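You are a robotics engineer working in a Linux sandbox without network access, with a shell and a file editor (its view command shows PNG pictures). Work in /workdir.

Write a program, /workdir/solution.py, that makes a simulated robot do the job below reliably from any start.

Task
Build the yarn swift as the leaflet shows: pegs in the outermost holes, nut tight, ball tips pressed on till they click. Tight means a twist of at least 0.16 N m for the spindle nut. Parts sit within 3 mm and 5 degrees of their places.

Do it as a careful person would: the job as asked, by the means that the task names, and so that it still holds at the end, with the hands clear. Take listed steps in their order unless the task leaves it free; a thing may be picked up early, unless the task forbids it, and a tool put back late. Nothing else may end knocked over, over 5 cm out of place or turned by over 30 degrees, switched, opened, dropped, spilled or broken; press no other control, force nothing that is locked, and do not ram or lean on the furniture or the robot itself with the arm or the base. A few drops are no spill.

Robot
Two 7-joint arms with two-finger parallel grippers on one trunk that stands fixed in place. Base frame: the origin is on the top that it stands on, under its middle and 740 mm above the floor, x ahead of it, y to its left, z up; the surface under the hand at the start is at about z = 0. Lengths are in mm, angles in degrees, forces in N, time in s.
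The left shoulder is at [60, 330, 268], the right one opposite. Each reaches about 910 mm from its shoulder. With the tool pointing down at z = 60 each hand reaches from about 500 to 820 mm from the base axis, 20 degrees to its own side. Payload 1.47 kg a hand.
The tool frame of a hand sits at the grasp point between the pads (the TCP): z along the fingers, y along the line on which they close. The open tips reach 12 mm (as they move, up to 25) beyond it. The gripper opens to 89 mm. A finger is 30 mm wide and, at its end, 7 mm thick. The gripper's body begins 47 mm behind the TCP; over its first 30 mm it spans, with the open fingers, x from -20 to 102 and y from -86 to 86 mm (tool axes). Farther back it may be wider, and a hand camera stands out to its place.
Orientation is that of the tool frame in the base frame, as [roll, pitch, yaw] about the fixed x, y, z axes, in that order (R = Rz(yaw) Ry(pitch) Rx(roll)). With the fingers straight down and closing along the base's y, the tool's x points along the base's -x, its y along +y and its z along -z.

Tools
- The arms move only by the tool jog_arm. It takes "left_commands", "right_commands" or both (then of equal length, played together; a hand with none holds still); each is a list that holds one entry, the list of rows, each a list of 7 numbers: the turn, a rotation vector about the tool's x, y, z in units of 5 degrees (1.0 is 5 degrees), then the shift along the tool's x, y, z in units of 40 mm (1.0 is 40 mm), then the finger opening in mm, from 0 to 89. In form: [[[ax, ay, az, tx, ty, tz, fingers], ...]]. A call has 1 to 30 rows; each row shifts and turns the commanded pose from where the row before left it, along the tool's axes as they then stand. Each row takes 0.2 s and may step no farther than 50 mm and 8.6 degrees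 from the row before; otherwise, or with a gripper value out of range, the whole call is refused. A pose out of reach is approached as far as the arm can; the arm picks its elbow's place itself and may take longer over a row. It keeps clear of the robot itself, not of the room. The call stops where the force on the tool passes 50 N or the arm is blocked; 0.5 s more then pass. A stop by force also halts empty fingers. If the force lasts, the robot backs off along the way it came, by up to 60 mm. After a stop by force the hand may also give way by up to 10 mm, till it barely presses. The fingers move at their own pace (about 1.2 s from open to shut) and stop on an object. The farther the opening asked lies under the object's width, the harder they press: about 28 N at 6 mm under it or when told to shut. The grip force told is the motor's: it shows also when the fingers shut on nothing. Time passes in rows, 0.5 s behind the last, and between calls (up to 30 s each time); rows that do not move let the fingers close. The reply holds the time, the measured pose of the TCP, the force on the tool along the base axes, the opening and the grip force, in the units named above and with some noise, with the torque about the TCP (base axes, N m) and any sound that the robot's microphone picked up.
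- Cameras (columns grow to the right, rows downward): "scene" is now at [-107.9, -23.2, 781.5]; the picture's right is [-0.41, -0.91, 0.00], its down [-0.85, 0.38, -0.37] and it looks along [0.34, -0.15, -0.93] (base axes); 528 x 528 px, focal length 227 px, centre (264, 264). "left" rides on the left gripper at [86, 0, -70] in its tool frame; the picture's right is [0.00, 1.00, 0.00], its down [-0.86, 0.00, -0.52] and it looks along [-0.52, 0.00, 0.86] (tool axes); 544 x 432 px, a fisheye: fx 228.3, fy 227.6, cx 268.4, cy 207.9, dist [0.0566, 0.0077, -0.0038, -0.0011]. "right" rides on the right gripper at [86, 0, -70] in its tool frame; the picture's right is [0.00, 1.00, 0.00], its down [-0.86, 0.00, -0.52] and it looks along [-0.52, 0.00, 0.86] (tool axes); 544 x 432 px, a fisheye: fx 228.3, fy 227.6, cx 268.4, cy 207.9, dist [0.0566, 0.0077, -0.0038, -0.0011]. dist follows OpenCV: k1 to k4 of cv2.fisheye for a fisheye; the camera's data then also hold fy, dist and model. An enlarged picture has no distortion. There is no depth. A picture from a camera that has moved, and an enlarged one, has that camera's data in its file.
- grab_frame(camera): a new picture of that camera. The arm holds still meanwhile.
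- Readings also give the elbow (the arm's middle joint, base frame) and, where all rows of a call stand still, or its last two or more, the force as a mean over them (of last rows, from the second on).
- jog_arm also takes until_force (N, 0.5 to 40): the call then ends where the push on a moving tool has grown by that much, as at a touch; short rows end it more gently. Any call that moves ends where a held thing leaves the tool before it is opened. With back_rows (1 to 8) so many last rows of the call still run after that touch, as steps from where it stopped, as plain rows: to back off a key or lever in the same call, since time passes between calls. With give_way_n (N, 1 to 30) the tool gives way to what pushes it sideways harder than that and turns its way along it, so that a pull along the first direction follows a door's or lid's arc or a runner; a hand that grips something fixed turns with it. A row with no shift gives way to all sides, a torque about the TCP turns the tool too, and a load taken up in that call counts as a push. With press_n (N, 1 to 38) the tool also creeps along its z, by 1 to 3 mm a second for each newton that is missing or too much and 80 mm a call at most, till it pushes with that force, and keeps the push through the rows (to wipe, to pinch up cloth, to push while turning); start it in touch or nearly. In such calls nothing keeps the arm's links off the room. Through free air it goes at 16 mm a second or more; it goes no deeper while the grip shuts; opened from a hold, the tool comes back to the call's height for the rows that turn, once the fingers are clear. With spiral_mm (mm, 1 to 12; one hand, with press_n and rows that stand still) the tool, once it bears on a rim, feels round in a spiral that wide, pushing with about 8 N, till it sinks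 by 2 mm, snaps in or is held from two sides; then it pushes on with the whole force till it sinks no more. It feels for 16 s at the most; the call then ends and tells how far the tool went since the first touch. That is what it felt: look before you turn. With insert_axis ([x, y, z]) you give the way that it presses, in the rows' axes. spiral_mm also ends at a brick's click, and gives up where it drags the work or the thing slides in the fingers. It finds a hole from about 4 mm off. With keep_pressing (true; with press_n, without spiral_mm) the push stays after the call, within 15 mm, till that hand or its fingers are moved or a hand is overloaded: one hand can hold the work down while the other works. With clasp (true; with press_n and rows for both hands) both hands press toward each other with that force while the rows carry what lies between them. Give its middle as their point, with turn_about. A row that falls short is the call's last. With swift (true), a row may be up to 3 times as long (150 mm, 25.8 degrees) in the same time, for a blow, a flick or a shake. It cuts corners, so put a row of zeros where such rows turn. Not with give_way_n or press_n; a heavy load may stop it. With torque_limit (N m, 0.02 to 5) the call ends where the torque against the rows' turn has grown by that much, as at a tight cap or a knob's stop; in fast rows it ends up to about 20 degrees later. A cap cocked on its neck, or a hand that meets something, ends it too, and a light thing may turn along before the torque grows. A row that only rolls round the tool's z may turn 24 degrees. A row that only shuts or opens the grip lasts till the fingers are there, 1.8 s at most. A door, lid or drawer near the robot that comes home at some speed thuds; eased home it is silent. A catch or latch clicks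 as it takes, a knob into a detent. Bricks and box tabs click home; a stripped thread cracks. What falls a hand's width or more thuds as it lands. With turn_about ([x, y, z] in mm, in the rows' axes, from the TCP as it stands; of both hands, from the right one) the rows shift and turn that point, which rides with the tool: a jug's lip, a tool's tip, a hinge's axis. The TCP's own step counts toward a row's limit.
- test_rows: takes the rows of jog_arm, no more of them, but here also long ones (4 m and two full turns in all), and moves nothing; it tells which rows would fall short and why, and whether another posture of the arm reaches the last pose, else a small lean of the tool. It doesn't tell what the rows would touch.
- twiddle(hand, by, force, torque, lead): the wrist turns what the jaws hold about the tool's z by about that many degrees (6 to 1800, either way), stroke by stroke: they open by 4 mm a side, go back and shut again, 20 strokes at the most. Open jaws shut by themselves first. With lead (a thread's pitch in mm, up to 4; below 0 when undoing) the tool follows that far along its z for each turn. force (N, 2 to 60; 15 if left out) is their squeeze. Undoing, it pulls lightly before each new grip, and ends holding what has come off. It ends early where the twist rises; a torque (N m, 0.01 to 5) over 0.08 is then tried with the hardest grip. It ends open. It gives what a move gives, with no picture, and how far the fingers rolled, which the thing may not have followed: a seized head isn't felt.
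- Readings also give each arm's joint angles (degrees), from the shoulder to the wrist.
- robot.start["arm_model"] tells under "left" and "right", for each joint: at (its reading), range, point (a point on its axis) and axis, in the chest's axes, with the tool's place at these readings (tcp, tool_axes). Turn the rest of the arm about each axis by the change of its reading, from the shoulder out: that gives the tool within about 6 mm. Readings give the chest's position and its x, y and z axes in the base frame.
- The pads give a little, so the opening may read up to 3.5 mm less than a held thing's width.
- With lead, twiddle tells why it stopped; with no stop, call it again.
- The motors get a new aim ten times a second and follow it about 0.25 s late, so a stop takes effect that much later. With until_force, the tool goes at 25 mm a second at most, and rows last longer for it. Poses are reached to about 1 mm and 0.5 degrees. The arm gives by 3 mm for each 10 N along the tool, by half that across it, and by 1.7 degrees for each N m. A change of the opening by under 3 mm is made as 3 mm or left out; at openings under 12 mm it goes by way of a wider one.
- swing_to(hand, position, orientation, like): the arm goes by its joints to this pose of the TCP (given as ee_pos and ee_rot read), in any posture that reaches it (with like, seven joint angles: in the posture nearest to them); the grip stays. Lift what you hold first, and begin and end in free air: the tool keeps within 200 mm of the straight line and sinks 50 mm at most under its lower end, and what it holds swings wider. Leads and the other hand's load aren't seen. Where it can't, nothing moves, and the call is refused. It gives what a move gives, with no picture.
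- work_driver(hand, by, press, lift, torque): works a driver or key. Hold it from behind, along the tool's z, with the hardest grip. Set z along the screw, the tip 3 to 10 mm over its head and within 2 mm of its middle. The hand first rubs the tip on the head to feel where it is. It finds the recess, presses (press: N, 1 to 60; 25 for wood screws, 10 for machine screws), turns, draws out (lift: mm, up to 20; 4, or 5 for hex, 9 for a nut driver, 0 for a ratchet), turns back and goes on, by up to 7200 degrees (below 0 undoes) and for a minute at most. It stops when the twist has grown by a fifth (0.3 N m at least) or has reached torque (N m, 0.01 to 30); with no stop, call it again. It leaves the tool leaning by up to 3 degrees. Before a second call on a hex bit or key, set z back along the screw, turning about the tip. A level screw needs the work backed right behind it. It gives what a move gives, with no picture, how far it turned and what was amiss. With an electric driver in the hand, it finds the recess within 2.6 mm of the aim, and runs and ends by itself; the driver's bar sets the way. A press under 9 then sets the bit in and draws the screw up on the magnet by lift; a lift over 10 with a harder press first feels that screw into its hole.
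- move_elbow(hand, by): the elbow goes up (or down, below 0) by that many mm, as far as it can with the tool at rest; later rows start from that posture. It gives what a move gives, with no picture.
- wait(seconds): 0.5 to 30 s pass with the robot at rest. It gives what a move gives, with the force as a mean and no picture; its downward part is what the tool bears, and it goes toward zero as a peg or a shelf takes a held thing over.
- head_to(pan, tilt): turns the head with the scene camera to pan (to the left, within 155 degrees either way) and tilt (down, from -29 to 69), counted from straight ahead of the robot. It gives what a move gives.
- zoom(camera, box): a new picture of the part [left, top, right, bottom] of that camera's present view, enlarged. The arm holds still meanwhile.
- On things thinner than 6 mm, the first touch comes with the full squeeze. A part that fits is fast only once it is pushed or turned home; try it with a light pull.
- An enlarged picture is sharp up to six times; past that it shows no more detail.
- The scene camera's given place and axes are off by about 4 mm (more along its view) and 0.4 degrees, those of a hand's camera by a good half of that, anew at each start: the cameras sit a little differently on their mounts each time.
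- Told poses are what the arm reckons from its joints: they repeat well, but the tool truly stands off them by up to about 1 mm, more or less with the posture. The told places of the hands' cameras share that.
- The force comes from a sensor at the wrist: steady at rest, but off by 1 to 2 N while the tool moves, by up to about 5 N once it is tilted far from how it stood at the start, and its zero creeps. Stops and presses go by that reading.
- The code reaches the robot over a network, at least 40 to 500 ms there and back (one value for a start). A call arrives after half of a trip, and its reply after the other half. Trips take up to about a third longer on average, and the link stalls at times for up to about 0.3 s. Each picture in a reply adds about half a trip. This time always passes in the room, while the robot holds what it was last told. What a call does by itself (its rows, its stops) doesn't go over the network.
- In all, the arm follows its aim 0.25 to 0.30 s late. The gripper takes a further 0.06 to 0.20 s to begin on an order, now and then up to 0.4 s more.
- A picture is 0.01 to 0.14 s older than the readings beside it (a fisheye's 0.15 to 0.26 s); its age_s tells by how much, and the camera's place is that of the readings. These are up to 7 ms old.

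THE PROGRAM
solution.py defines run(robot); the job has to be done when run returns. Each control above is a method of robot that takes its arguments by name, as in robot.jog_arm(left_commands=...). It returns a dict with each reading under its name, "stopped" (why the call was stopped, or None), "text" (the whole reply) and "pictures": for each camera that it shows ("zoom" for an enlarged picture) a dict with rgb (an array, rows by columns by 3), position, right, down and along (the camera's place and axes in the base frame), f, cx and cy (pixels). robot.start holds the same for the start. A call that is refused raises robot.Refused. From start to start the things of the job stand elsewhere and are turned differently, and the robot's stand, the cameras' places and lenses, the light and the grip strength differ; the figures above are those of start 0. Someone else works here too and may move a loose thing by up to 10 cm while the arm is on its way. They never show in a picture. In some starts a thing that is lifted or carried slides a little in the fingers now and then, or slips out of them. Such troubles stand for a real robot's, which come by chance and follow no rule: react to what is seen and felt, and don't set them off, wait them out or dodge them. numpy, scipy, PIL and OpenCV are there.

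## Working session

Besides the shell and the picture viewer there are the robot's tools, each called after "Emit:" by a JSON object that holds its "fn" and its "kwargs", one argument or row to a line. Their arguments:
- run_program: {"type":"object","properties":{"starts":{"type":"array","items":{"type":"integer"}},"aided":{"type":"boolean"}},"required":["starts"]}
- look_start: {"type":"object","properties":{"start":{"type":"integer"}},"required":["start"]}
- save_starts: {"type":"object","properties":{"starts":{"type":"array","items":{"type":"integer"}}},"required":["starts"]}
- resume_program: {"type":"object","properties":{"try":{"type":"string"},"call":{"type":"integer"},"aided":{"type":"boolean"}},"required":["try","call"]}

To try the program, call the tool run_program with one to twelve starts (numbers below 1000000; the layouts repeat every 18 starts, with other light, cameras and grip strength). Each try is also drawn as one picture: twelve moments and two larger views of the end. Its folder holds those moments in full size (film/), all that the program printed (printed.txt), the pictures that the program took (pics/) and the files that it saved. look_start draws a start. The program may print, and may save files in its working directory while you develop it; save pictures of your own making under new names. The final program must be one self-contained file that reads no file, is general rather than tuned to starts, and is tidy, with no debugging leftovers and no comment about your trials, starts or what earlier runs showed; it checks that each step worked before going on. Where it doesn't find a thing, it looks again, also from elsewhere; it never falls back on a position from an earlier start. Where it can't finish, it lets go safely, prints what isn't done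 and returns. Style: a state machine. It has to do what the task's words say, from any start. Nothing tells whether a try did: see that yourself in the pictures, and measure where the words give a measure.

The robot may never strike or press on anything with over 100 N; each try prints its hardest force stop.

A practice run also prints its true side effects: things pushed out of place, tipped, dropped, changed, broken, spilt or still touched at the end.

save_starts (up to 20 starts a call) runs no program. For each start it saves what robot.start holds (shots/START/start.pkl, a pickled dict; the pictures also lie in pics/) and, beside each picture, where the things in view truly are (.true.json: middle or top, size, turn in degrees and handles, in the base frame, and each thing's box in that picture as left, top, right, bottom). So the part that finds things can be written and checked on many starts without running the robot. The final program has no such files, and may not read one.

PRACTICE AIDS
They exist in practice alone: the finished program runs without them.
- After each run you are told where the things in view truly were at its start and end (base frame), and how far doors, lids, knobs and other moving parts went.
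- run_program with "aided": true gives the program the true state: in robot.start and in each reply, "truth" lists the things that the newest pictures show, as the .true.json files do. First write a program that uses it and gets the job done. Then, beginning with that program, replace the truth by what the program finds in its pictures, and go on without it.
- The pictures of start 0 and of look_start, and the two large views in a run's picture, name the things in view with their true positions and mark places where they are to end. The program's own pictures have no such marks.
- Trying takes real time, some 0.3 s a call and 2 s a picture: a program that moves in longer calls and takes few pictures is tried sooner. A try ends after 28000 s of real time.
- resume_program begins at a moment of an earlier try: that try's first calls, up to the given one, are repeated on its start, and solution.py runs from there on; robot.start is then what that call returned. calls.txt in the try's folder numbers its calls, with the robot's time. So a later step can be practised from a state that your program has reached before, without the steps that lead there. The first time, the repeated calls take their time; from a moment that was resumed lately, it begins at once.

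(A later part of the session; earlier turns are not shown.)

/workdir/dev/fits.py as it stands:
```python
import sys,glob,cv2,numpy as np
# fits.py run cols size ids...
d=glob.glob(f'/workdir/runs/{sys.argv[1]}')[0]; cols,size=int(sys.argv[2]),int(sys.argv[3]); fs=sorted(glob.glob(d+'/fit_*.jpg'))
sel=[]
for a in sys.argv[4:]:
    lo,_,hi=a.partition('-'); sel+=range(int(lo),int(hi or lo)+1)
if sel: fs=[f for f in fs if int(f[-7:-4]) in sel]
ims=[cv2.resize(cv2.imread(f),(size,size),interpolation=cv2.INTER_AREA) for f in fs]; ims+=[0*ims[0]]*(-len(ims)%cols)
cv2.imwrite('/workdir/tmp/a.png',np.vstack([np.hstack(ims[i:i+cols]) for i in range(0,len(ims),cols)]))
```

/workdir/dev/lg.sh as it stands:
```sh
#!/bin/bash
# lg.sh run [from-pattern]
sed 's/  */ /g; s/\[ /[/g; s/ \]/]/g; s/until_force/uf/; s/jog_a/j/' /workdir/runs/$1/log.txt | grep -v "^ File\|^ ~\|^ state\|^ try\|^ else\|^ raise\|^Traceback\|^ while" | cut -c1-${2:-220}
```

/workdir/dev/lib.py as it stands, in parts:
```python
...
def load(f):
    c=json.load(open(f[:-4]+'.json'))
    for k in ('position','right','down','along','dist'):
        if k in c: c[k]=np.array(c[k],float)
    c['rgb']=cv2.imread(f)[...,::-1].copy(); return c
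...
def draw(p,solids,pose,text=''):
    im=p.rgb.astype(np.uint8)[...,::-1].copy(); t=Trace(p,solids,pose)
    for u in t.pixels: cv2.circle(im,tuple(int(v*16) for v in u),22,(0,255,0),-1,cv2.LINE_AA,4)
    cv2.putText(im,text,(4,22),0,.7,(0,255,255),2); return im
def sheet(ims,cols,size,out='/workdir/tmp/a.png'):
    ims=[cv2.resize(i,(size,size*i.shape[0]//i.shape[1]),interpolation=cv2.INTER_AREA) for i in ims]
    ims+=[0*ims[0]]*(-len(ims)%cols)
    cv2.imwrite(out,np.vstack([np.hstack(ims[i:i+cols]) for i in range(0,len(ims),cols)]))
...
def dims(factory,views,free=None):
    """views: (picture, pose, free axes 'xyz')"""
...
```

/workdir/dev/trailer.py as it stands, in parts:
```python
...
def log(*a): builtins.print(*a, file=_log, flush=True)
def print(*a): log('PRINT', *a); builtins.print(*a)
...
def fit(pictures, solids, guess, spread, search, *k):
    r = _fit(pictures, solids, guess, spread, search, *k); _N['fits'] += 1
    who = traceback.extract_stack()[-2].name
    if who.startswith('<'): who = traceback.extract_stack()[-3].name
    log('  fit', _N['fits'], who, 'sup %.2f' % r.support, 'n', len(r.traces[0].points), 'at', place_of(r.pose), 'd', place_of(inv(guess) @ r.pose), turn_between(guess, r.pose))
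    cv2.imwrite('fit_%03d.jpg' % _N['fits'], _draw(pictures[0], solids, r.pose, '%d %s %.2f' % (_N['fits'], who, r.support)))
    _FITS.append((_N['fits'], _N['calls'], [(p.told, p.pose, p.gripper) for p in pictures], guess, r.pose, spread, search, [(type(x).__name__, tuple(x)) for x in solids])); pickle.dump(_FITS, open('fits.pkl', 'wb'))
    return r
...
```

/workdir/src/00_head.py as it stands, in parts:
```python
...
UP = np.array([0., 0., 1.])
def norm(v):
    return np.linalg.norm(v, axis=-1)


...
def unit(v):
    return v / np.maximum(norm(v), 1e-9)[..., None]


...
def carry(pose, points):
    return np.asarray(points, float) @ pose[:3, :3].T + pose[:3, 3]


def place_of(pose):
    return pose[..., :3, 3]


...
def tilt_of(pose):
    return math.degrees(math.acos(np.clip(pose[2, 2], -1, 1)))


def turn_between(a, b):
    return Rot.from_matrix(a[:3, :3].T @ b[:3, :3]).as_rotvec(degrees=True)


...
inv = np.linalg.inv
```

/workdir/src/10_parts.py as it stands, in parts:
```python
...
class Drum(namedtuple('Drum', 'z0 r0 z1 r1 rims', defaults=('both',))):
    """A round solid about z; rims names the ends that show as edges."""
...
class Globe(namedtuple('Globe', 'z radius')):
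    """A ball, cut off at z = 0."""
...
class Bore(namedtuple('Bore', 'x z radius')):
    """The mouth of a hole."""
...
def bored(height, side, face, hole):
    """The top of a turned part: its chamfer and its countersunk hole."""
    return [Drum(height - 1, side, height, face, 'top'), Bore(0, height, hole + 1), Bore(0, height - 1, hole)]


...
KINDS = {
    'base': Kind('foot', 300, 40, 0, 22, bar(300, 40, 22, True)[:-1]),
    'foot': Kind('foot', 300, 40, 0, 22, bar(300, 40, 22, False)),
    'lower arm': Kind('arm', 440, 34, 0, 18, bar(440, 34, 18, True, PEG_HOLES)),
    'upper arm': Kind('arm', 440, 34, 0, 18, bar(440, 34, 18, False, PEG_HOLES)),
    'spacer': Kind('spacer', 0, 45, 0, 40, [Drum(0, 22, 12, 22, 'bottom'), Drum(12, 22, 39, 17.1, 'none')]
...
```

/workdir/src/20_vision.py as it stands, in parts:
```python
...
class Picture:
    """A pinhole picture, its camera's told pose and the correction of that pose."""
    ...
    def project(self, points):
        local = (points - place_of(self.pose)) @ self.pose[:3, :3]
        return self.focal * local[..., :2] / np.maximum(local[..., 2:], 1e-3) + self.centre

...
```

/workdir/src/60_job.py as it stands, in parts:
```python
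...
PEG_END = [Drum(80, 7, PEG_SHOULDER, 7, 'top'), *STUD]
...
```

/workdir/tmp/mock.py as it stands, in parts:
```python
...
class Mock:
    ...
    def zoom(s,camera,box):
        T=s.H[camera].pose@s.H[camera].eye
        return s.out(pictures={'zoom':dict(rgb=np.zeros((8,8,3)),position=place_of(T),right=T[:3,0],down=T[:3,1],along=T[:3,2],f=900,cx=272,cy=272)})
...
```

```bash
cd /workdir && for s in 19 21 29 30 31 34 35; do echo "== $s"; dev/lg.sh 033_start$s 170 | grep -B3 -A1 "^TROUBLE" | grep -v "^PRINT\|push F" | awk '/caught on an edge|fell short/{skip=1} {buf=buf"\n"$0} /^--/{if(!skip)print buf; buf="";skip=0} END{if(!skip)print buf}' | head -42; done
```

```text
== 19

 fit 39 measure_load sup 0.68 n 120 at [216.3 646.1 0.1] d [-2.5 0.1 0.] [0. 0. 0.]
 fit 40 measure_load sup 1.00 n 25 at [217.8 645.9 0.1] d [1.5 -0.1 0.] [0. 0. 0.]
 177 269s j l 7 [263.2 642.5 48.4] [179.9 0.1 -5.] F [-0.2 0. -0.7] T [-1 -5 0] w 0.0 7.7 stopped in row 7 (left hand): the held thing left the tool; the commanded pose i
TROUBLE the left hand was stopped: stopped in row 7 (left hand): the held thing left the tool; the commanded pose is now the measured one
--

STATE bring call 223 built 6 washer
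 224 334s swing l [315.2 105.1 290.3] [179.8 3.4 39.1] F [-0.2 0. -0.3] T [0 -6 0] w 30.8 27.9
 225 336s swing l [288.3 316.2 192.2] [179.8 6.8 20.7] F [0.1 -0.5 -0.7] T [7 1 0] w 0.0 22.6 heard: thud stopped (left hand): the held thing left the tool; the commanded
TROUBLE the left arm was stopped: stopped (left hand): the held thing left the tool; the commanded pose is now the measured one
== 21

 216 326s j l 2 [33.5 -169.5 31.7] [-180. 33. 29.9] F [1.1 0.5 0.] T [-7 18 -5] w 29.6 27.3
 217 328s j l 6 [33.7 -169.4 56.] [-180. 33. 29.9] F [1. 0.5 -0.9] T [-11 18 -4] w 29.6 27.6
 218 329s j l 4 [33.2 -169.6 99.1] [179.9 33. 29.9] F [1. 0.1 0.] T [-3 15 -7] w 0.0 10.1 stopped in row 4 (left hand): the held thing left the tool; the commanded pose i
TROUBLE the left hand was stopped: stopped in row 4 (left hand): the held thing left the tool; the commanded pose is now the measured one
--

 228 348s swing l [54.6 -203.9 101.5] [179.8 32.9 135.1] F [-0.9 0.3 0.5] T [0 -5 6] w 44.0 0.1
 229 349s j l 2 [55. -204. 101.6] [179.9 32.9 135.2] F [-0.8 0.5 0.1] T [-5 -6 3] w 44.0 0.1
 fit 50 fitted sup 0.45 n 90 at [53.2 -203.9 0.] d [-5.7 4.4 0.] [0. 0. 0.]
TROUBLE the nut is not where it was seen
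--

 231 350s j l 3 [54.8 -204. 115.7] [179.9 32.9 135.2] F [-0.8 0.4 0.3] T [-2 -5 3] w 44.0 0.1
STATE search call 231 built 7 
 232 swing_to REFUSED it found no way there; nothing moved
TROUBLE swing_to was refused: it found no way there; nothing moved
--

 233 351s j l 3 [55.1 -203.9 115.4] [179.9 32.9 135.2] F [-0.8 0.1 0.1] T [1 -6 5] w 44.0 0.0 left hand out of reach, approached as far as the arm can: row 1 (row 1: the 
STATE search call 233 built 7 
 234 swing_to REFUSED it found no way there; nothing moved
TROUBLE swing_to was refused: it found no way there; nothing moved
--

 235 352s j l 3 [55.1 -203.9 115.5] [179.9 32.9 135.2] F [-0.7 0.3 0.3] T [0 -3 3] w 44.0 0.0 left hand out of reach, approached as far as the arm can: row 1 (row 1: the 
STATE search call 235 built 7 
 236 swing_to REFUSED it found no way there; nothing moved
TROUBLE swing_to was refused: it found no way there; nothing moved
--

 237 354s j l 3 [55.1 -203.9 115.5] [179.9 32.9 135.2] F [-1. 0.3 0.1] T [-2 -9 5] w 44.0 0.1 left hand out of reach, approached as far as the arm can: row 1 (row 1: the 
STATE search call 237 built 7 
 238 swing_to REFUSED it found no way there; nothing moved
TROUBLE swing_to was refused: it found no way there; nothing moved
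--

 239 355s j l 3 [55.1 -203.9 115.5] [179.9 32.9 135.2] F [-0.7 0.5 0.1] T [-5 -6 2] w 44.0 0.1 left hand out of reach, approached as far as the arm can: row 1 (row 1: the
STATE search call 239 built 7 
 240 swing_to REFUSED it found no way there; nothing moved
TROUBLE swing_to was refused: it found no way there; nothing moved
== 29

 184 343s j l 2 [77.1 -183.2 34.3] [-179.8 33. 30.2] F [0.2 -0.1 -0.1] T [2 3 -2] w 46.3 0.1
 185 345s j l 3 [76.9 -183. 29.1] [-179.8 33. 30.2] F [0.1 -0.1 0.1] T [2 1 0] w 46.3 0.1
 186 347s j l 2 [77. -183. 29.3] [-179.8 33. 30.2] F [0.1 0. 0.3] T [2 0 0] w 0.0 20.0
TROUBLE the fingers did not close on the washer
== 30

 fit 13 measure_load sup 0.71 n 83 at [236.4 237.1 -0.1] d [2.3 -0. 0.] [0. 0. 0.]
 fit 14 measure_load sup 0.92 n 25 at [235.5 237. -0.1] d [-0.9 0. -0.] [0. 0. 0.]
 52 96s j r 6 [301.7 242.6 50.4] [-179.8 -0.1 4.4] F [0.2 -0.1 -0.3] T [2 3 0] w 29.3 0.3 stopped in row 6 (right hand): the held thing left the tool; the commanded pose 
TROUBLE the right hand was stopped: stopped in row 6 (right hand): the held thing left the tool; the commanded pose is now the measured one
--

 465 906s j r 12 [414.4 -360.8 205.7] [-179.8 0.1 -62.2] F [0. -0.1 0.] T [4 -2 0] w 0.0 22.2
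 466 907s j r 3 [414.1 -360.9 235.6] [-179.8 0.1 -62.3] F [0. 0. -0.1] T [1 -1 0] w 0.0 22.9
TROUBLE the peg does not go home
--

 490 945s j r 12 [414.1 -361. 205.8] [-179.9 -0.1 -27.3] F [0. -0.2 -0.2] T [5 -1 0] w 0.0 23.0
 491 947s j r 3 [414.4 -361.4 236.2] [-179.8 -0.1 -27.3] F [0. 0. -0.1] T [1 -2 0] w 0.0 22.6
TROUBLE the peg does not go home
--

 513 983s j r 12 [414.5 -361.2 205.9] [-179.8 0. -27.3] F [0.2 0.2 0.] T [-1 1 1] w 0.0 22.6
 514 984s j r 3 [414.1 -361.3 235.7] [-179.8 0. -27.3] F [-0.2 0. -0.1] T [2 -4 1] w 0.0 22.4
TROUBLE the peg does not go home
--

 538 1022s j r 12 [413.8 -361. 206.1] [179.7 0. -27.4] F [0. -0.1 0.] T [2 -1 1] w 0.0 22.3
 539 1024s j r 3 [413.9 -361.5 236.] [179.8 0.1 -27.4] F [-0.5 0.4 -0.2] T [-4 -7 1] w 0.0 22.9
TROUBLE the peg does not go home
--

 fit 80 check sup 0.30 n 70 at [410.9 -358.3 88.] d [-4.1 -2.3 0.] [0. 0. 0.]
 545 1031s j r 5 [414. -361. 239.9] [179.7 0.1 7.7] F [-0.2 0.1 0.] T [1 -4 1] w 24.7 0.1
 fit 81 check sup 0.07 n 70 at [413.3 -357.2 88.] d [-4. 0.4 0.] [0. 0. 0.]
TROUBLE the peg is not in its place
--

 550 1038s swing r [424.6 -363.7 227.8] [180. 0.1 -47.1] F [0. -0.1 0.] T [3 -2 1] w 24.7 0.1
 551 1039s j r 2 [424.5 -363.9 227.9] [180. 0.1 -47.1] F [0.1 0. 0.] T [1 0 1] w 28.1 0.1
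 fit 82 fitted sup 0.28 n 221 at [418.4 -379. 88.] d [10.4 -12.3 0.] [0. 0. 0.]
TROUBLE the peg is not where it was seen
--

 556 1047s swing r [425.2 -364.5 227.1] [-179.9 0.1 -47.] F [-0.1 -0.2 -0.7] T [1 -5 0] w 28.1 0.1
 557 1048s j r 2 [425. -364.4 227.6] [-179.9 -0.2 -47.] F [0. 0.3 0.] T [-3 -1 2] w 28.1 0.1
 fit 83 fitted sup 0.29 n 220 at [418.7 -379.3 88.] d [10.1 -12.6 0.] [0. 0. 0.]
== 31

 69 126s j l 2 [299.4 -255.1 55.8] [-179.9 0. -30.] F [0. 0.4 0.2] T [-6 -1 0] w 52.5 0.1
 70 127s j l 3 [299.4 -255. 50.1] [-179.9 0. -30.] F [0.2 0.4 0.3] T [-6 2 0] w 52.5 0.1
 71 129s j l 2 [299.4 -255. 50.3] [-179.9 0. -30.] F [0.2 0.2 0.3] T [-3 3 -1] w 0.0 15.8
TROUBLE the fingers did not close on the spacer
--
== 34

 104 175s j r 2 [258.5 -682.6 29.9] [-180. 0.2 -45.2] F [0. -0.1 0.2] T [2 2 1] w 46.0 0.1
 105 176s j r 3 [258.9 -682.8 25.8] [-180. 0.2 -45.2] F [0. -0.2 0.1] T [4 2 2] w 46.0 0.0
 106 178s j r 2 [258.9 -682.8 25.8] [-180. 0.2 -45.2] F [-0.1 -0.3 0.2] T [5 2 2] w 0.0 22.4
TROUBLE the fingers did not close on the washer
--

 266 553s j r 2 [276.7 -233.8 125.6] [179.9 -0.1 -154.3] F [0. -0.3 -3.5] T [2 5 6] w 29.3 27.9
 267 554s j r 2 [276.3 -233.9 125.6] [179.9 -0.1 -157.1] F [0.4 0. -3.8] T [2 5 7] w 29.3 28.5
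 268 555s j r 2 [276.5 -234.4 125.4] [179.9 -0.1 -160.2] F [0.1 0. -3.4] T [5 3 9] w 29.3 28.1
TROUBLE the nut does not get tight
--

 299 617s j r 3 [314.1 -497.5 91.8] [-179.9 0.2 9.8] F [0.2 0. 0.1] T [1 6 2] w 27.9 0.0
 300 619s j r 2 [314.1 -497.5 91.8] [-179.9 0.2 9.8] F [0.3 -0.1 0.2] T [1 5 2] w 14.1 27.8
 fit 57 measure_load sup 0.33 n 162 at [315.4 -497.4 22.] d [1.7 -0.3 0.] [0. 0. 0.]
TROUBLE the peg is not in the fingers as it was taken
--
== 35

 57 94s j l 2 [365.3 241.2 141.1] [177.2 0.8 31.6] F [-0.1 0.2 -1.5] T [3 -11 -1] w 40.1 27.5
 58 95s j l 2 [365.8 241.5 133.2] [177.2 0.8 31.6] F [0.1 -0.2 -1.3] T [9 -8 -1] w 40.1 28.3
 59 98s j l 11 {'uf': 8} [366.4 240.8 125.9] [177.2 1.6 31.5] F [-1.3 1. 4.6] T [-13 31 -12] w 40.1 28.0
TROUBLE the foot did not go over the spindle
--

 64 102s j l 2 [365.6 241.1 140.9] [176.9 -0.1 31.7] F [0. 0.5 -1.5] T [-1 -9 0] w 40.1 28.1
 65 103s j l 2 [365.6 240.8 132.9] [176.9 -0.1 31.6] F [0.4 0. -1.] T [5 -4 0] w 40.1 27.9
 66 106s j l 11 {'uf': 8} [365.9 240.4 124.3] [176.9 0.7 31.4] F [-2.1 0.6 4.7] T [-15 30 -11] w 40.1 28.0
TROUBLE the foot did not go over the spindle
--

 116 182s j l 2 [356.2 -215.1 55.6] [179.8 -0.2 -60.] F [0.1 0.2 0.3] T [-2 1 -1] w 52.3 0.1
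 117 183s j l 3 [356.2 -215.4 50.6] [179.8 -0.2 -60.] F [0.2 0.2 0.4] T [-3 2 -1] w 52.3 0.0
 118 185s j l 2 [356.2 -215.4 50.6] [179.8 -0.2 -60.] F [0.2 0.3 0.4] T [-3 3 -1] w 0.0 22.3
TROUBLE the fingers did not close on the spacer
--

 202 308s j l 4 [262.5 477.1 98.3] [-179.8 0.2 11.] F [0.2 -0.2 -0.3] T [5 3 0] w 33.1 1.1
STATE bring call 202 built 4 lower arm
 203 308s swing l [262.6 477.1 98.2] [-179.8 0.3 11.] F [0.2 0.2 -0.1] T [0 2 -1] w 0.0 21.4 stopped (left hand): the held thing left the tool; the commanded pose is now 
TROUBLE the left arm was stopped: stopped (left hand): the held thing left the tool; the commanded pose is now the measured one
```

```bash
cd /workdir && dev/lg.sh 033_start21 230 | awk '/STATE approach call 20[0-9]/{f=1} f' | head -48 | grep -v "^PRINT"; ls runs/033_start21 | grep -v "fit_\|state_"; tail -5 runs/033_start21/printed.txt; python3 dev/fits.py 033_start21 2 500 49 50
```

```text
STATE approach call 206 built 7 nut
 207 313s swing l [457.1 139.4 200.6] [157.8 15.4 24.] F [0. 0.4 -0.2] T [-7 4 -1] w 43.6 0.0
 208 316s swing l [36. -173.3 101.3] [179.7 33. 29.8] F [1. 0.5 -0.2] T [-9 17 -5] w 43.6 0.1
 209 317s j l 2 [36. -173.6 101.7] [179.7 33. 29.7] F [1. 0.2 -0.5] T [-6 18 -7] w 43.6 0.1
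 fit 49 fitted sup 0.74 n 90 at [28.2 -172.7 0.] d [-1.6 3.8 0.] [0. 0. 0.]
STATE pick call 210 built 7 nut
 211 319s j l 1 [33.2 -169.8 77.5] [180. 33. 29.9] F [0.9 0.2 -0.4] T [-6 17 -6] w 43.6 0.2
 212 321s j l 6 {'uf': 8} [33.3 -169.8 42.2] [-180. 33.1 29.9] F [1. 0.3 -0.4] T [-6 18 -5] w 43.6 0.1
 213 322s j l 1 [33.5 -169.6 44.1] [-180. 33. 29.9] F [0.9 0.3 -0.4] T [-6 17 -5] w 43.6 0.0
 214 323s j l 2 [33.4 -169.6 36.1] [-180. 33. 29.9] F [0.9 0.2 -0.5] T [-7 18 -6] w 43.6 0.1
 215 324s j l 3 [33.5 -169.6 31.8] [-180. 33. 29.9] F [1.2 0.5 -0.2] T [-9 19 -5] w 43.6 0.1
 216 326s j l 2 [33.5 -169.5 31.7] [-180. 33. 29.9] F [1.1 0.5 0.] T [-7 18 -5] w 29.6 27.3
 217 328s j l 6 [33.7 -169.4 56.] [-180. 33. 29.9] F [1. 0.5 -0.9] T [-11 18 -4] w 29.6 27.6
 218 329s j l 4 [33.2 -169.6 99.1] [179.9 33. 29.9] F [1. 0.1 0.] T [-3 15 -7] w 0.0 10.1 stopped in row 4 (left hand): the held thing left the tool; the commanded pose is now the measured one
TROUBLE the left hand was stopped: stopped in row 4 (left hand): the held thing left the tool; the commanded pose is now the measured one
STATE recover call 218 built 7 nut
 219 331s j l 2 [33.3 -169.5 99.] [-180. 33. 29.9] F [1. 0.5 -0.4] T [-9 18 -4] w 44.0 0.0
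 220 332s j l 3 [33.6 -169.4 113.8] [-180. 33. 29.9] F [0.9 0.4 -0.5] T [-8 16 -5] w 44.0 0.0
STATE search call 220 built 7 
 221 335s swing l [455.6 137.4 199.9] [157.9 15.4 24.] F [0.2 0.6 0.] T [-9 7 -3] w 44.0 0.1
 222 338s swing l [185.7 545.9 560.4] [-179.9 -0.2 60.1] F [-0.1 0.4 -0.3] T [-6 0 0] w 44.0 0.0
 223 340s swing r [310.1 -172.2 430.1] [179.9 -0.1 0.] F [-0.2 -0.2 -0.2] T [6 -7 1] w 88.8 0.0
STATE choose call 224 built 7 
 225 342s swing r [310.3 -330.3 559.5] [-179.7 -0.3 -0.1] F [-0.5 0.2 -0.1] T [-1 -9 2] w 88.8 0.1
STATE approach call 225 built 7 nut
 226 344s swing l [298.4 457.5 395.1] [-164.5 4.3 5.9] F [0.1 -0.2 -0.5] T [3 2 0] w 44.0 0.1
 227 346s swing l [299.2 306.9 199.8] [-154.4 15.9 -59.9] F [-0.7 -0.2 -0.1] T [4 -10 -2] w 44.0 0.1
 228 348s swing l [54.6 -203.9 101.5] [179.8 32.9 135.1] F [-0.9 0.3 0.5] T [0 -5 6] w 44.0 0.1
 229 349s j l 2 [55. -204. 101.6] [179.9 32.9 135.2] F [-0.8 0.5 0.1] T [-5 -6 3] w 44.0 0.1
 fit 50 fitted sup 0.45 n 90 at [53.2 -203.9 0.] d [-5.7 4.4 0.] [0. 0. 0.]
TROUBLE the nut is not where it was seen
STATE recover call 230 built 7 nut
 231 350s j l 3 [54.8 -204. 115.7] [179.9 32.9 135.2] F [-0.8 0.4 0.3] T [-2 -5 3] w 44.0 0.1
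STATE search call 231 built 7 
 232 swing_to REFUSED it found no way there; nothing moved
TROUBLE swing_to was refused: it found no way there; nothing moved
STATE recover call 232 built 7 
 233 351s j l 3 [55.1 -203.9 115.4] [179.9 32.9 135.2] F [-0.8 0.1 0.1] T [1 -6 5] w 44.0 0.0 left hand out of reach, approached as far as the arm can: row 1 (row 1: the arm would meet the other arm; short by 5.0 mm and 0.0 degree
STATE search call 233 built 7 
 234 swing_to REFUSED it found no way there; nothing moved
TROUBLE swing_to was refused: it found no way there; nothing moved
STATE recover call 234 built 7 
 235 352s j l 3 [55.1 -203.9 115.5] [179.9 32.9 135.2] F [-0.7 0.3 0.3] T [0 -3 3] w 44.0 0.0 left hand out of reach, approached as far as the arm can: row 1 (row 1: the arm would meet the other arm; short by 5.0 mm and 0.0 degree
STATE search call 235 built 7 
calls.txt
film
film.png
fits.pkl
log.txt
pics
printed.txt
solution.py
swing_to was refused: it found no way there; nothing moved
swing_to was refused: it found no way there; nothing moved
swing_to was refused: it found no way there; nothing moved
swing_to was refused: it found no way there; nothing moved
Not done: nut, peg, peg, peg, peg, ball, ball, ball, ball
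```

View /workdir/tmp/a.png

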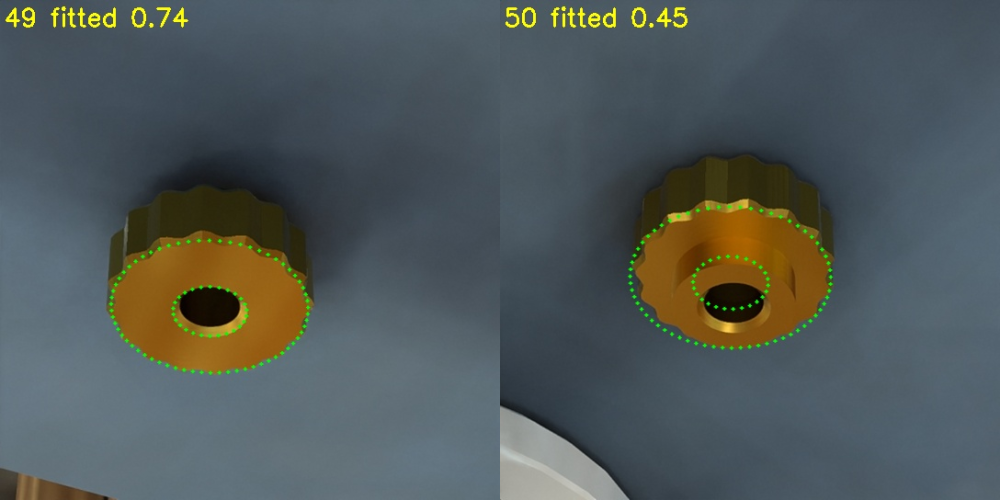

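```bash
cd /workdir && cat > tmp/pegs.py <<'E'
import sys; sys.path.insert(0,'dev')
from lib import *
import re
np.set_printoptions(precision=1)
def picture(d,rec,pics):
    told,pose,gr=rec[2][0]; best=None
    for f,c in pics:
        e=norm(np.array(c['position'])-place_of(told))+norm(np.array(c['along'])-told[:3,2])*50
        if e<.5:
            P=Picture(load(f[:-5]+'.png'),inv(told)@pose,gr); k=(abs(P.project(carry(rec[4],[0,0,60]))-272).max())
            if best is None or k<best[0]: best=(k,P)
    return best[1]
out=[]
for s in (19,20,22,23,24,28,29,30,31,34,35):
    d=f'runs/033_start{s}'; recs=pickle.load(open(d+'/fits.pkl','rb')); pics=[(f,json.load(open(f))) for f in glob.glob(d+'/pics/*zoom.json')]
    for i,r in enumerate(recs[:-2]):
        if r[7][0]==('Drum',(0,14,3.8,14,'both')) and tuple(r[5])==(3,.4,0,0,0,0) and recs[i+1][5][4]==2:
            H,A,B=[picture(d,x,pics) for x in recs[i-1:i+2]]
            S=KINDS['peg'].solids; ta,tb=A.gripper[0],B.gripper[0]
            held=inv(ta)@r[4]; piv=carry(inv(held),UP*15)
            fa=fit([A],S,r[4],(0,.4,3,.3,2,.3),(0,0,9),piv); fb=fit([B],S,tb@held,(0,.4,3,.3,2,.3),(0,0,9),piv)
            ha,hb=inv(ta)@fa.pose,inv(tb)@fb.pose
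            fz=fit([A],S,r[4],(3,.4,3,.3,.01,.3),(2,0,4),piv)
            fh=fit([H],S,r[4],(3,3,3,0,0,0),(3,3,4))
            f=lambda a,b: np.r_[place_of(inv(a)@b),turn_between(a,b)[1]]
            print(s,r[0],'lean %3.0f'%(180-tilt_of(ta)),'at pick',f(held,ha),'%.2f'%fa.support,' diff',f(ha,hb),' xz',f(r[4],fz.pose)[[0,2]],'%.2f'%fz.support,' hover z %.1f %.2f'%(fh.pose[2,3]-22,fh.support))
            out.append((s,H,A,B,r[4]))
pickle.dump(out,open('tmp/pegviews.pkl','wb'))
E
python3 tmp/pegs.py
```

```text
19 63 lean   0 at pick [-0.5  0.1 -0.9  0.6] 0.75  diff [ 0.1  0.5 -0.1 -0.1]  xz [-1.8 -3.4] 0.77  hover z -3.7 0.90
19 68 lean  15 at pick [ 0.7 -0.   0.8 -0.7] 0.81  diff [-1.1 -0.1 -0.2  1.1]  xz [-2.5 -3. ] 0.82  hover z -4.0 0.85
19 73 lean   0 at pick [-1.4  0.1 -2.3  1.5] 0.78  diff [ 0.5 -0.3  1.6 -0.5]  xz [-2.  -3.8] 0.77  hover z -4.4 0.89
19 78 lean   0 at pick [-1.4  0.1 -2.3  1.5] 0.77  diff [ 0.8  0.7  1.5 -0.9]  xz [-1.9 -3.7] 0.80  hover z -3.1 0.88
20 56 lean   0 at pick [-0.4  0.  -0.7  0.4] 0.76  diff [-0.1  0.2 -0.3  0.1]  xz [-1.4 -3.1] 0.70  hover z -3.9 0.88
20 61 lean   0 at pick [-0.5 -0.  -0.8  0.5] 0.68  diff [ 0.   0.3  0.2 -0. ]  xz [-0.7 -1.4] 0.72  hover z -1.5 0.76
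20 66 lean  15 at pick [-0.7 -0.  -0.8  0.7] 0.77  diff [-0.  -0.2 -0.1  0. ]  xz [-2.2 -2.9] 0.80  hover z -3.6 0.88
20 71 lean  15 at pick [-0.7  0.  -0.8  0.7] 0.77  diff [-0.3  0.1  0.1  0.3]  xz [-1.  -1.2] 0.80  hover z -3.9 0.84
22 56 lean   0 at pick [-1.1  0.  -1.9  1.2] 0.77  diff [-0.4  0.1  1.1  0.4]  xz [-1.6 -3.2] 0.74  hover z -1.9 0.90
22 61 lean  15 at pick [-0.6  0.  -0.7  0.6] 0.77  diff [ 0.3 -0.2  0.  -0.3]  xz [-2.1 -2.6] 0.76  hover z -1.6 0.82
22 66 lean   0 at pick [-0.4 -0.  -0.7  0.4] 0.74  diff [-0.7  0.1 -1.4  0.7]  xz [-1.6 -3.1] 0.69  hover z -2.9 0.88
22 71 lean  15 at pick [ 0.4 -0.1  0.4 -0.4] 0.78  diff [-0.6  0.4 -1.7  0.5]  xz [0.5 0.5] 0.78  hover z -4.0 0.77
23 57 lean   0 at pick [-0.6 -0.  -1.   0.6] 0.75  diff [-0.2  0.1  0.   0.2]  xz [-1.9 -3.7] 0.69  hover z -3.3 0.85
23 62 lean  15 at pick [-1.3  0.1 -1.4  1.3] 0.75  diff [ 0.4  0.3  1.1 -0.4]  xz [-2.6 -3.2] 0.84  hover z -3.7 0.88
23 67 lean   0 at pick [-0.7  0.1 -1.1  0.7] 0.73  diff [-0.1  0.   0.2  0.1]  xz [-2.1 -3.9] 0.76  hover z -3.5 0.90
23 72 lean   0 at pick [-0.5 -0.1 -0.9  0.6] 0.76  diff [-1.1  0.2 -0.9  1.1]  xz [-2.  -3.7] 0.78  hover z -4.0 0.90
24 56 lean   0 at pick [-0.6 -0.  -0.9  0.6] 0.71  diff [-1.1  0.2 -1.5  1.2]  xz [-2.  -3.7] 0.67  hover z -2.1 0.83
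24 73 lean  15 at pick [-1.1  0.1 -1.2  1. ] 0.83  diff [-1.   0.1 -1.3  1. ]  xz [-1.5 -1.9] 0.87  hover z -4.7 0.83
28 55 lean   0 at pick [-0.5  0.  -0.8  0.5] 0.64  diff [-0.6  0.1  0.6  0.6]  xz [-2.  -3.7] 0.72  hover z -4.2 0.85
28 60 lean   0 at pick [-0.6 -0.  -1.1  0.7] 0.74  diff [-0.  -0.1  0.1  0. ]  xz [-2.  -3.9] 0.68  hover z -4.3 0.90
28 65 lean   0 at pick [-0.4  0.  -0.7  0.4] 0.64  diff [-0.6 -0.7  0.3  0.6]  xz [-1.9 -3.6] 0.71  hover z -3.8 0.82
28 70 lean   0 at pick [-1.2 -0.  -1.9  1.2] 0.73  diff [-0.2 -0.1 -0.   0.2]  xz [-1.6 -3.1] 0.77  hover z -3.8 0.89
29 58 lean   0 at pick [-0.4  0.  -0.7  0.4] 0.68  diff [-1.  -0.2 -0.9  1.1]  xz [-1.7 -3.2] 0.70  hover z -3.7 0.88
29 63 lean   0 at pick [-1.2  0.1 -2.   1.3] 0.73  diff [ 0.7 -0.2  2.  -0.8]  xz [-1.8 -3.3] 0.66  hover z -4.1 0.86
29 68 lean   0 at pick [-0.4 -0.  -0.7  0.4] 0.73  diff [-0.4 -1.9  0.6  0.4]  xz [-1.6 -3. ] 0.75  hover z -3.9 0.90
29 73 lean  15 at pick [-0.7  0.  -0.8  0.7] 0.79  diff [ 0.3  0.4  0.3 -0.3]  xz [-2.2 -2.6] 0.73  hover z -3.7 0.79
30 60 lean   0 at pick [-0.6 -0.  -1.   0.6] 0.64  diff [-0.1  0.6  0.2  0.1]  xz [-2.1 -4.1] 0.63  hover z -2.1 0.84
30 65 lean  15 at pick [-1.2  0.  -1.3  1.2] 0.76  diff [-1.3  0.1 -1.2  1.3]  xz [-2.8 -3.5] 0.75  hover z -2.2 0.82
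30 73 lean  15 at pick [-1.1  0.  -1.2  1.1] 0.75  diff [-1.7 -0.1 -1.   1.6]  xz [-1.5 -1.9] 0.80  hover z -4.8 0.87
31 59 lean   0 at pick [-0.5  0.  -0.8  0.5] 0.77  diff [-0.7  0.5  6.1  0.6]  xz [-1.6 -3.2] 0.76  hover z -3.3 0.87
34 63 lean  30 at pick [-1.6  0.  -1.1  1.5] 0.83  diff [-0.3 -0.3  0.3  0.3]  xz [-1.3 -1.1] 0.85  hover z -3.7 0.83
35 71 lean   0 at pick [-0.5 -0.4 -0.9  0.5] 0.70  diff [ 0.1  0.3 -0.1 -0.1]  xz [-0.7 -1.4] 0.69  hover z 0.1 0.84
35 76 lean   0 at pick [ 0.1 -0.   0.2 -0.1] 0.75  diff [-0.5  0.6 -1.1  0.5]  xz [0.3 0.4] 0.76  hover z -1.0 0.85
35 81 lean   0 at pick [-0.5 -0.1 -0.8  0.5] 0.78  diff [ 0.5  0.   1.2 -0.5]  xz [-0.6 -1.2] 0.73  hover z -2.7 0.91
35 86 lean   0 at pick [-0.6  0.1 -1.   0.6] 0.82  diff [ 0.1 -0.6  0.1 -0.1]  xz [-0.8 -1.5] 0.79  hover z -0.7 0.84
```

```bash
cd /workdir && python3 - <<'E'
import json,glob
t=json.load(open(glob.glob('shots/0/pics/*scene.true.json')[0]))
for x in (t if isinstance(t,list) else t.get('things',t)): print({k:v for k,v in x.items() if k!='box'})
E
cat > tmp/pegs2.py <<'E'
import sys; sys.path.insert(0,'dev')
from lib import *
np.set_printoptions(precision=1)
V=pickle.load(open('tmp/pegviews.pkl','rb')); R=[]; ims=[]
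for s,H,A,B,X in V:
    row=[]
    for S in ([Drum(0,14,3.8,14),Drum(6,7,40,7,'none')],PEG_END):
        fh=fit([H],S,X,(3,3,0,0,0,0),(5,5,0)); fa=fit([A],S,X,(3,3,0,0,0,0),(8,2,0))
        # triangulate a feature point
        z=2 if len(S)==2 else 96
        rays=[(place_of(P.pose),unit(carry(f.pose,UP*z)-place_of(P.pose))) for P,f in((H,fh),(A,fa))]
        M=sum(np.eye(3)-np.outer(d,d) for o,d in rays); b=sum((np.eye(3)-np.outer(d,d))@o for o,d in rays)
        p=carry(inv(X),np.linalg.solve(M,b))-UP*z; row+=[p[0],p[2],fh.support*10,fa.support*10]
    print(s,np.array(row)); R.append(row)
print(np.median(R,0))
s,H,A,B,X=V[13]
for P in(H,A): ims.append(draw(P,KINDS['peg'].solids,X)); 
s,H,A,B,X=V[18]
for P in(H,A): ims.append(draw(P,KINDS['peg'].solids,X)); 
sheet(ims,2,700)
E
python3 tmp/pegs2.py | tail -22
```

```text
23 [0.4 0.7 9.5 7.7 2.2 0.1 8.  5.5]
23 [-0.8 -1.2  9.4  8.6  1.2 -0.1  8.   4.7]
24 [0.1 0.2 8.5 8.  1.7 0.  7.5 4.4]
24 [-0.5 -0.6  9.3  9.3  2.7 -0.3  5.2  4.4]
28 [0.3 0.5 9.1 7.5 2.2 0.4 7.5 4.6]
28 [-0.3 -0.5  9.2  8.3  1.7 -0.1  8.   5.4]
28 [-0.1 -0.2  8.1  7.7  1.6  0.1  7.3  4.1]
28 [ 0.6  1.   9.   8.1 -0.4 -3.1  7.8  5.1]
29 [-0.1 -0.2  9.   7.6  1.8  0.3  7.6  5.3]
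29 [-1.2 -1.9  8.8  8.1  1.3 -0.1  7.2  4.3]
29 [-0.6 -1.   9.4  8.  -0.7 -3.   7.6  5. ]
29 [ 0.6  0.7  9.5  9.1  3.2 -0.   6.1  4.3]
30 [-0.9 -1.5  8.6  7.3 -4.1 -5.9  6.4  4.7]
30 [-1.1 -1.2  8.9  8.8  1.9 -0.6  6.8  4.4]
30 [-1.9 -2.1  9.1  8.6  1.8 -0.7  7.1  4.3]
31 [-0.6 -1.   9.4  8.6  2.1  0.3  7.8  4.8]
34 [-0.1 -0.1  9.6  8.9 -1.  -1.3  6.   4.2]
35 [0.2 0.3 8.9 7.7 2.2 1.3 7.4 5.5]
35 [0.6 0.9 9.1 7.9 2.7 1.6 7.4 5.5]
35 [ 0.5  0.8  9.4  8.4  1.1 -0.6  7.3  6.3]
35 [-0.7 -1.1  9.2  8.9  1.8  0.9  7.4  6.1]
[-0.1 -0.1  9.2  8.4  1.8 -0.   7.3  4.8]Traceback (most recent call last):
  File "<stdin>", line 2, in <module>
IndexError: list index out of range
```

View /workdir/tmp/a.png

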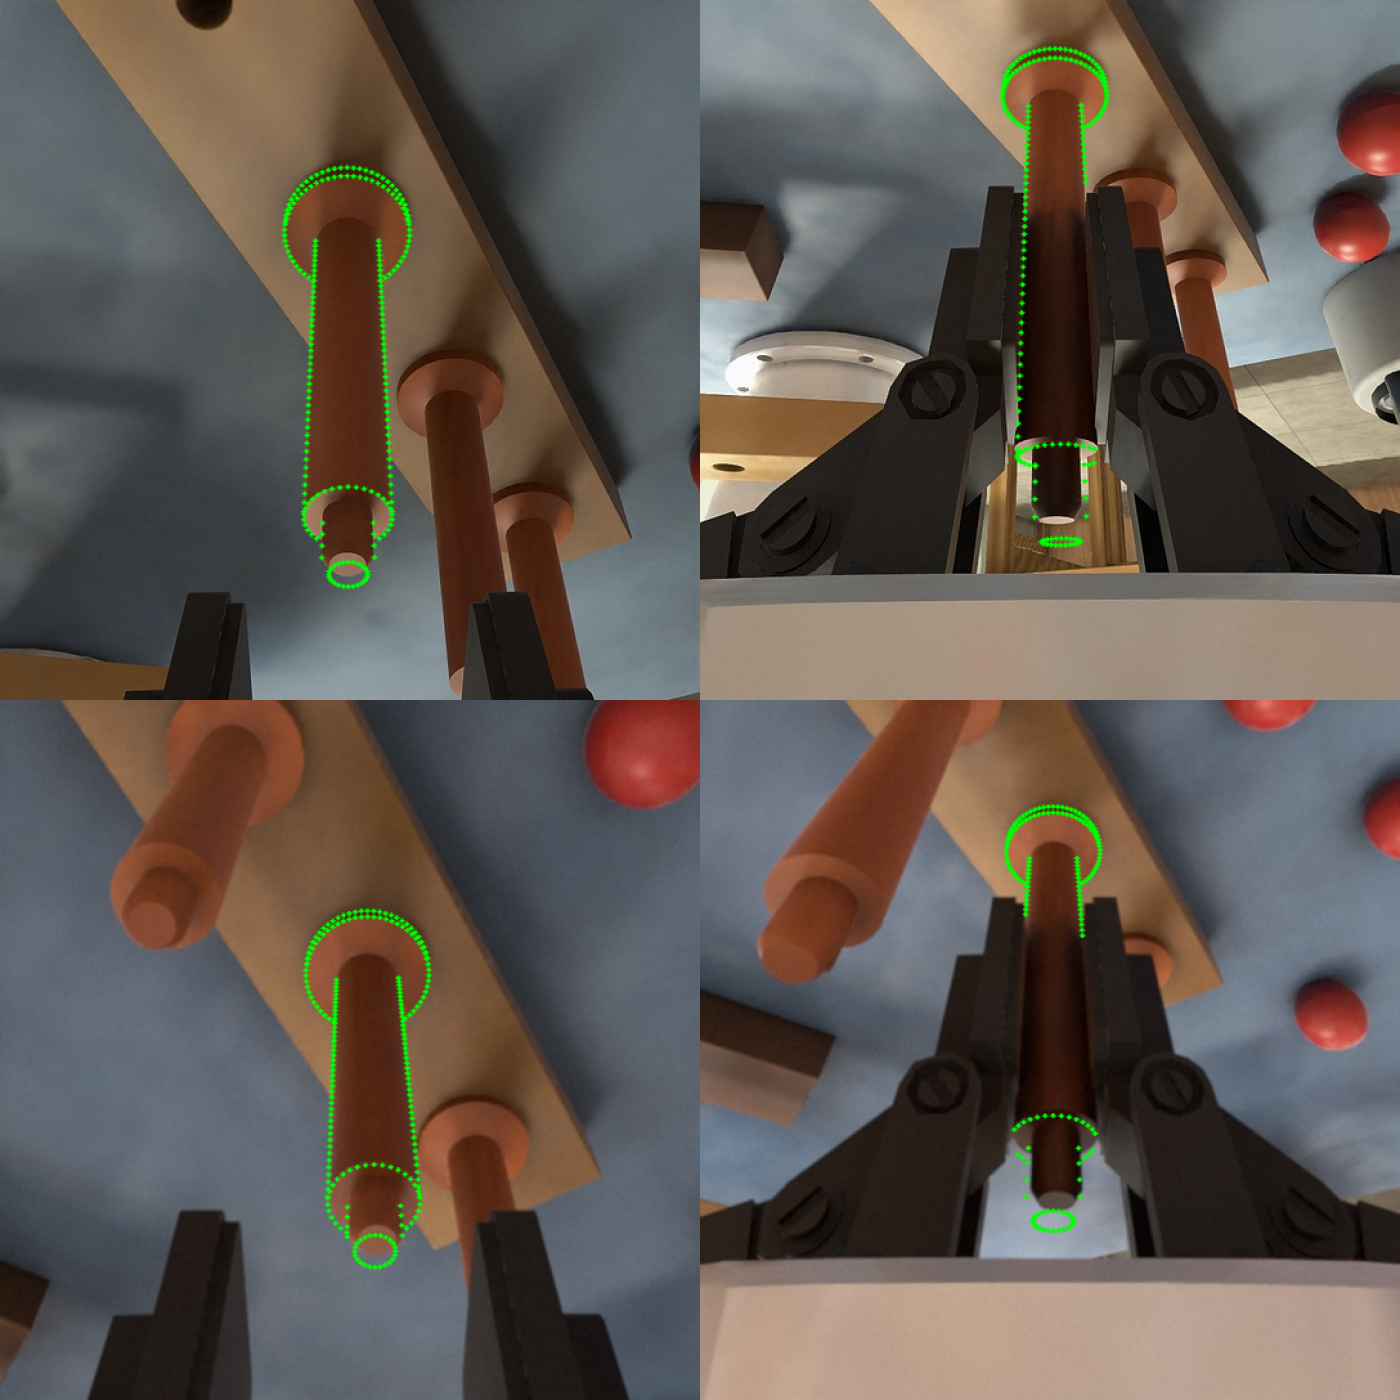

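```bash
cd /workdir && ls shots/0 shots/0/pics 2>/dev/null| head; f=$(find shots/0 -name "*.true.json" | head -1); python3 - "$f" <<'E'
import json,sys,glob
seen={}
for f in glob.glob('shots/*/**/*.true.json',recursive=True):
    t=json.load(open(f))
    for x in (t if isinstance(t,list) else t.get('things',t)):
        seen.setdefault(x.get('name'),{k:v for k,v in x.items() if k not in('box','name')})
for k,v in seen.items(): print(k,v)
E
cat > tmp/pegs3.py <<'E'
import sys; sys.path.insert(0,'dev')
from lib import *
V=pickle.load(open('tmp/pegviews.pkl','rb'))
def peg(cr=14,ch=3.8,r=7,sh=90.2,sr=4,ch0=97.8,top=99.8,tr=2.9): return [Drum(0,cr,ch,cr),Drum(6,r,sh,r,'top'),Drum(sh,sr,ch0,sr,'none'),Drum(ch0,sr,top,tr,'top')]
import io,contextlib
for sel in (V[0:35:3],V[1:35:3]):
    views=[(P,X,'xy') for s,H,A,B,X in sel for P in(H,A)]
    b=io.StringIO()
    with contextlib.redirect_stdout(b): ims=dims(peg,views)
    print('\n'.join(b.getvalue().split('\n')[:9]))
sheet(ims[:6],3,520)
E
python3 tmp/pegs3.py
```

```text
shots/0:
pics
start.pkl

shots/0/pics:
000_left.json
000_left.png
000_right.json
000_right.png
000_scene.json
peg {'cr': 13.99, 'ch': 3.56, 'r': 6.79, 'sh': 89.41, 'sr': 3.81, 'ch0': 97.8, 'top': 99.44, 'tr': 2.84}
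   [236.9   -1.67  22.  ] [ 0.08  0.32 -0.  ] free [ 0.16 -0.    0.35] 0.92
   [236.71  -1.71  22.  ] [-0.07  0.2   0.  ] free [-0.09  0.   -0.13] 0.88
   [291.69   3.86  22.  ] [0.07 0.58 0.  ] free [-0.13  0.   -0.32] 0.95
   [291.51   3.53  22.  ] [ 0.04  0.19 -0.  ] free [-0.34  0.01 -0.42] 0.90
   [ 154.92 -509.01   22.02] [-0.19 -0.03  0.  ] free [0.26 0.   0.45] 0.95
   [ 154.97 -509.11   22.02] [-0.09 -0.08 -0.  ] free [0.02 0.02 0.02] 0.92
   [ 120.88 -584.23   22.  ] [-0.21  0.4   0.  ] free [ 0.3  -0.02  0.52] 0.89
   [ 120.64 -584.5    22.  ] [-0.17  0.04 -0.  ] free [ 0.33 -0.02  0.33] 0.90
peg {'cr': 14.05, 'ch': 3.41, 'r': 6.79, 'sh': 89.37, 'sr': 3.77, 'ch0': 97.8, 'top': 99.41, 'tr': 2.83}
   [182.94  -7.34  21.99] [-0.2   0.25  0.  ] free [0.   0.   0.01] 0.94
   [182.74  -7.27  21.99] [-0.19  0.03  0.  ] free [-0.17 -0.01 -0.19] 0.91
   [ 264.05 -492.51   22.  ] [0.03 0.26 0.  ] free [0.04 0.01 0.14] 0.92
   [ 263.85 -492.8    22.  ] [-0.21  0.01 -0.  ] free [ 0.12 -0.    0.15] 0.91
   [ 100.79 -517.44   22.01] [-0.17 -0.03  0.  ] free [0.07 0.01 0.13] 0.95
   [ 100.78 -517.32   22.01] [-0.26  0.04  0.  ] free [0.14 0.   0.12] 0.91
   [  75.35 -553.49   22.  ] [0.31 0.24 0.  ] free [-0.12  0.   -0.27] 0.97
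   [  74.81 -553.18   22.  ] [-0.2  -0.11  0.  ] free [0.13 0.   0.15] 0.91
```

```bash
cd /workdir && cat >> dev/lib.py <<'E'
def gather(runs,want):
    """(run, fit number, who, picture, solids, result) of logged fits for which want(who, solids, rec) holds"""
    out=[]
    for d in runs:
        recs=pickle.load(open(d+'/fits.pkl','rb')); pics=[(f,json.load(open(f))) for f in sorted(glob.glob(d+'/pics/*zoom.json'))]
        who={int(l.split()[1]):l.split()[2] for l in open(d+'/log.txt') if l.startswith('  fit ')}
        for r in recs:
            S=[globals()[a](*b) for a,b in r[7]]
            if not want(who[r[0]],S,r): continue
            told,pose,gr=r[2][0]; best=None
            for f,c in pics:
                if norm(np.array(c['position'])-place_of(told))+norm(np.array(c['along'])-told[:3,2])*50<.05:
                    P=Picture(load(f[:-5]+'.png'),inv(told)@pose,gr); best=P
            if best: out.append((d[-2:],r[0],who[r[0]],best,S,r[4]))
    return out
E
cat > tmp/d2.py <<'E'
import sys; sys.path.insert(0,'dev')
from lib import *
import io,contextlib
runs=sorted(glob.glob('runs/033_*'))
def go(f,views,n=4):
    b=io.StringIO()
    with contextlib.redirect_stdout(b): ims=dims(f,views)
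    L=b.getvalue().split('\n'); print(L[0]); z=[float(l.split('free')[1].strip(' [').split(']')[0].split()[2]) for l in L[1:] if 'free' in l]; s=[float(l.split()[-1]) for l in L[1:] if 'free' in l]
    print('   free z %.2f +- %.2f  support %.2f min %.2f'%(np.mean(z),np.std(z),np.mean(s),min(s)),len(s)); return ims[:n]
def of(name,n=14): 
    g=gather(runs,lambda w,S,r: S==KINDS[name].solids and abs(r[4][2,3])<.6 and w in('fitted','measure_load')); return [(x[3],x[5],'xy') for x in g[::max(1,len(g)//n)]]
ims=[]
def ball(z=11,r=13.5,r0=10.5,z1=5,r1=12.4): return [Globe(z,r),Drum(0,r0,z1,r1,'bottom')]
ims+=go(ball,of('ball'))
def nut(z0=4,r=14.8,h=14,face=14.1,hole=4.3,cs=1): return [Drum(z0,r,h-1,r,'none'),Drum(h-1,r,h,face,'top'),Bore(0,h,hole+cs),Bore(0,h-1,hole)]
ims+=go(nut,of('nut'))
def washer(r=16,h=8,face=15.55,hole=4.45): return [Drum(0,r,h-1,r)]+bored(h,r,face,hole)
ims+=go(washer,of('washer'))
sheet(ims,4,390)
E
python3 tmp/d2.py
```

```text
ball {'z': 9.91, 'r': 13.59, 'r0': 10.05, 'z1': 4.8, 'r1': 12.88}
   free z -0.05 +- 1.93  support 0.94 min 0.80 15
nut {'z0': 4.0, 'r': 14.88, 'h': 13.71, 'face': 14.27, 'hole': 4.31, 'cs': 0.96}
   free z -0.08 +- 1.65  support 0.87 min 0.63 15
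washer {'r': 16.08, 'h': 7.22, 'face': 15.52, 'hole': 4.45}
   free z 0.18 +- 0.89  support 0.93 min 0.87 19
```

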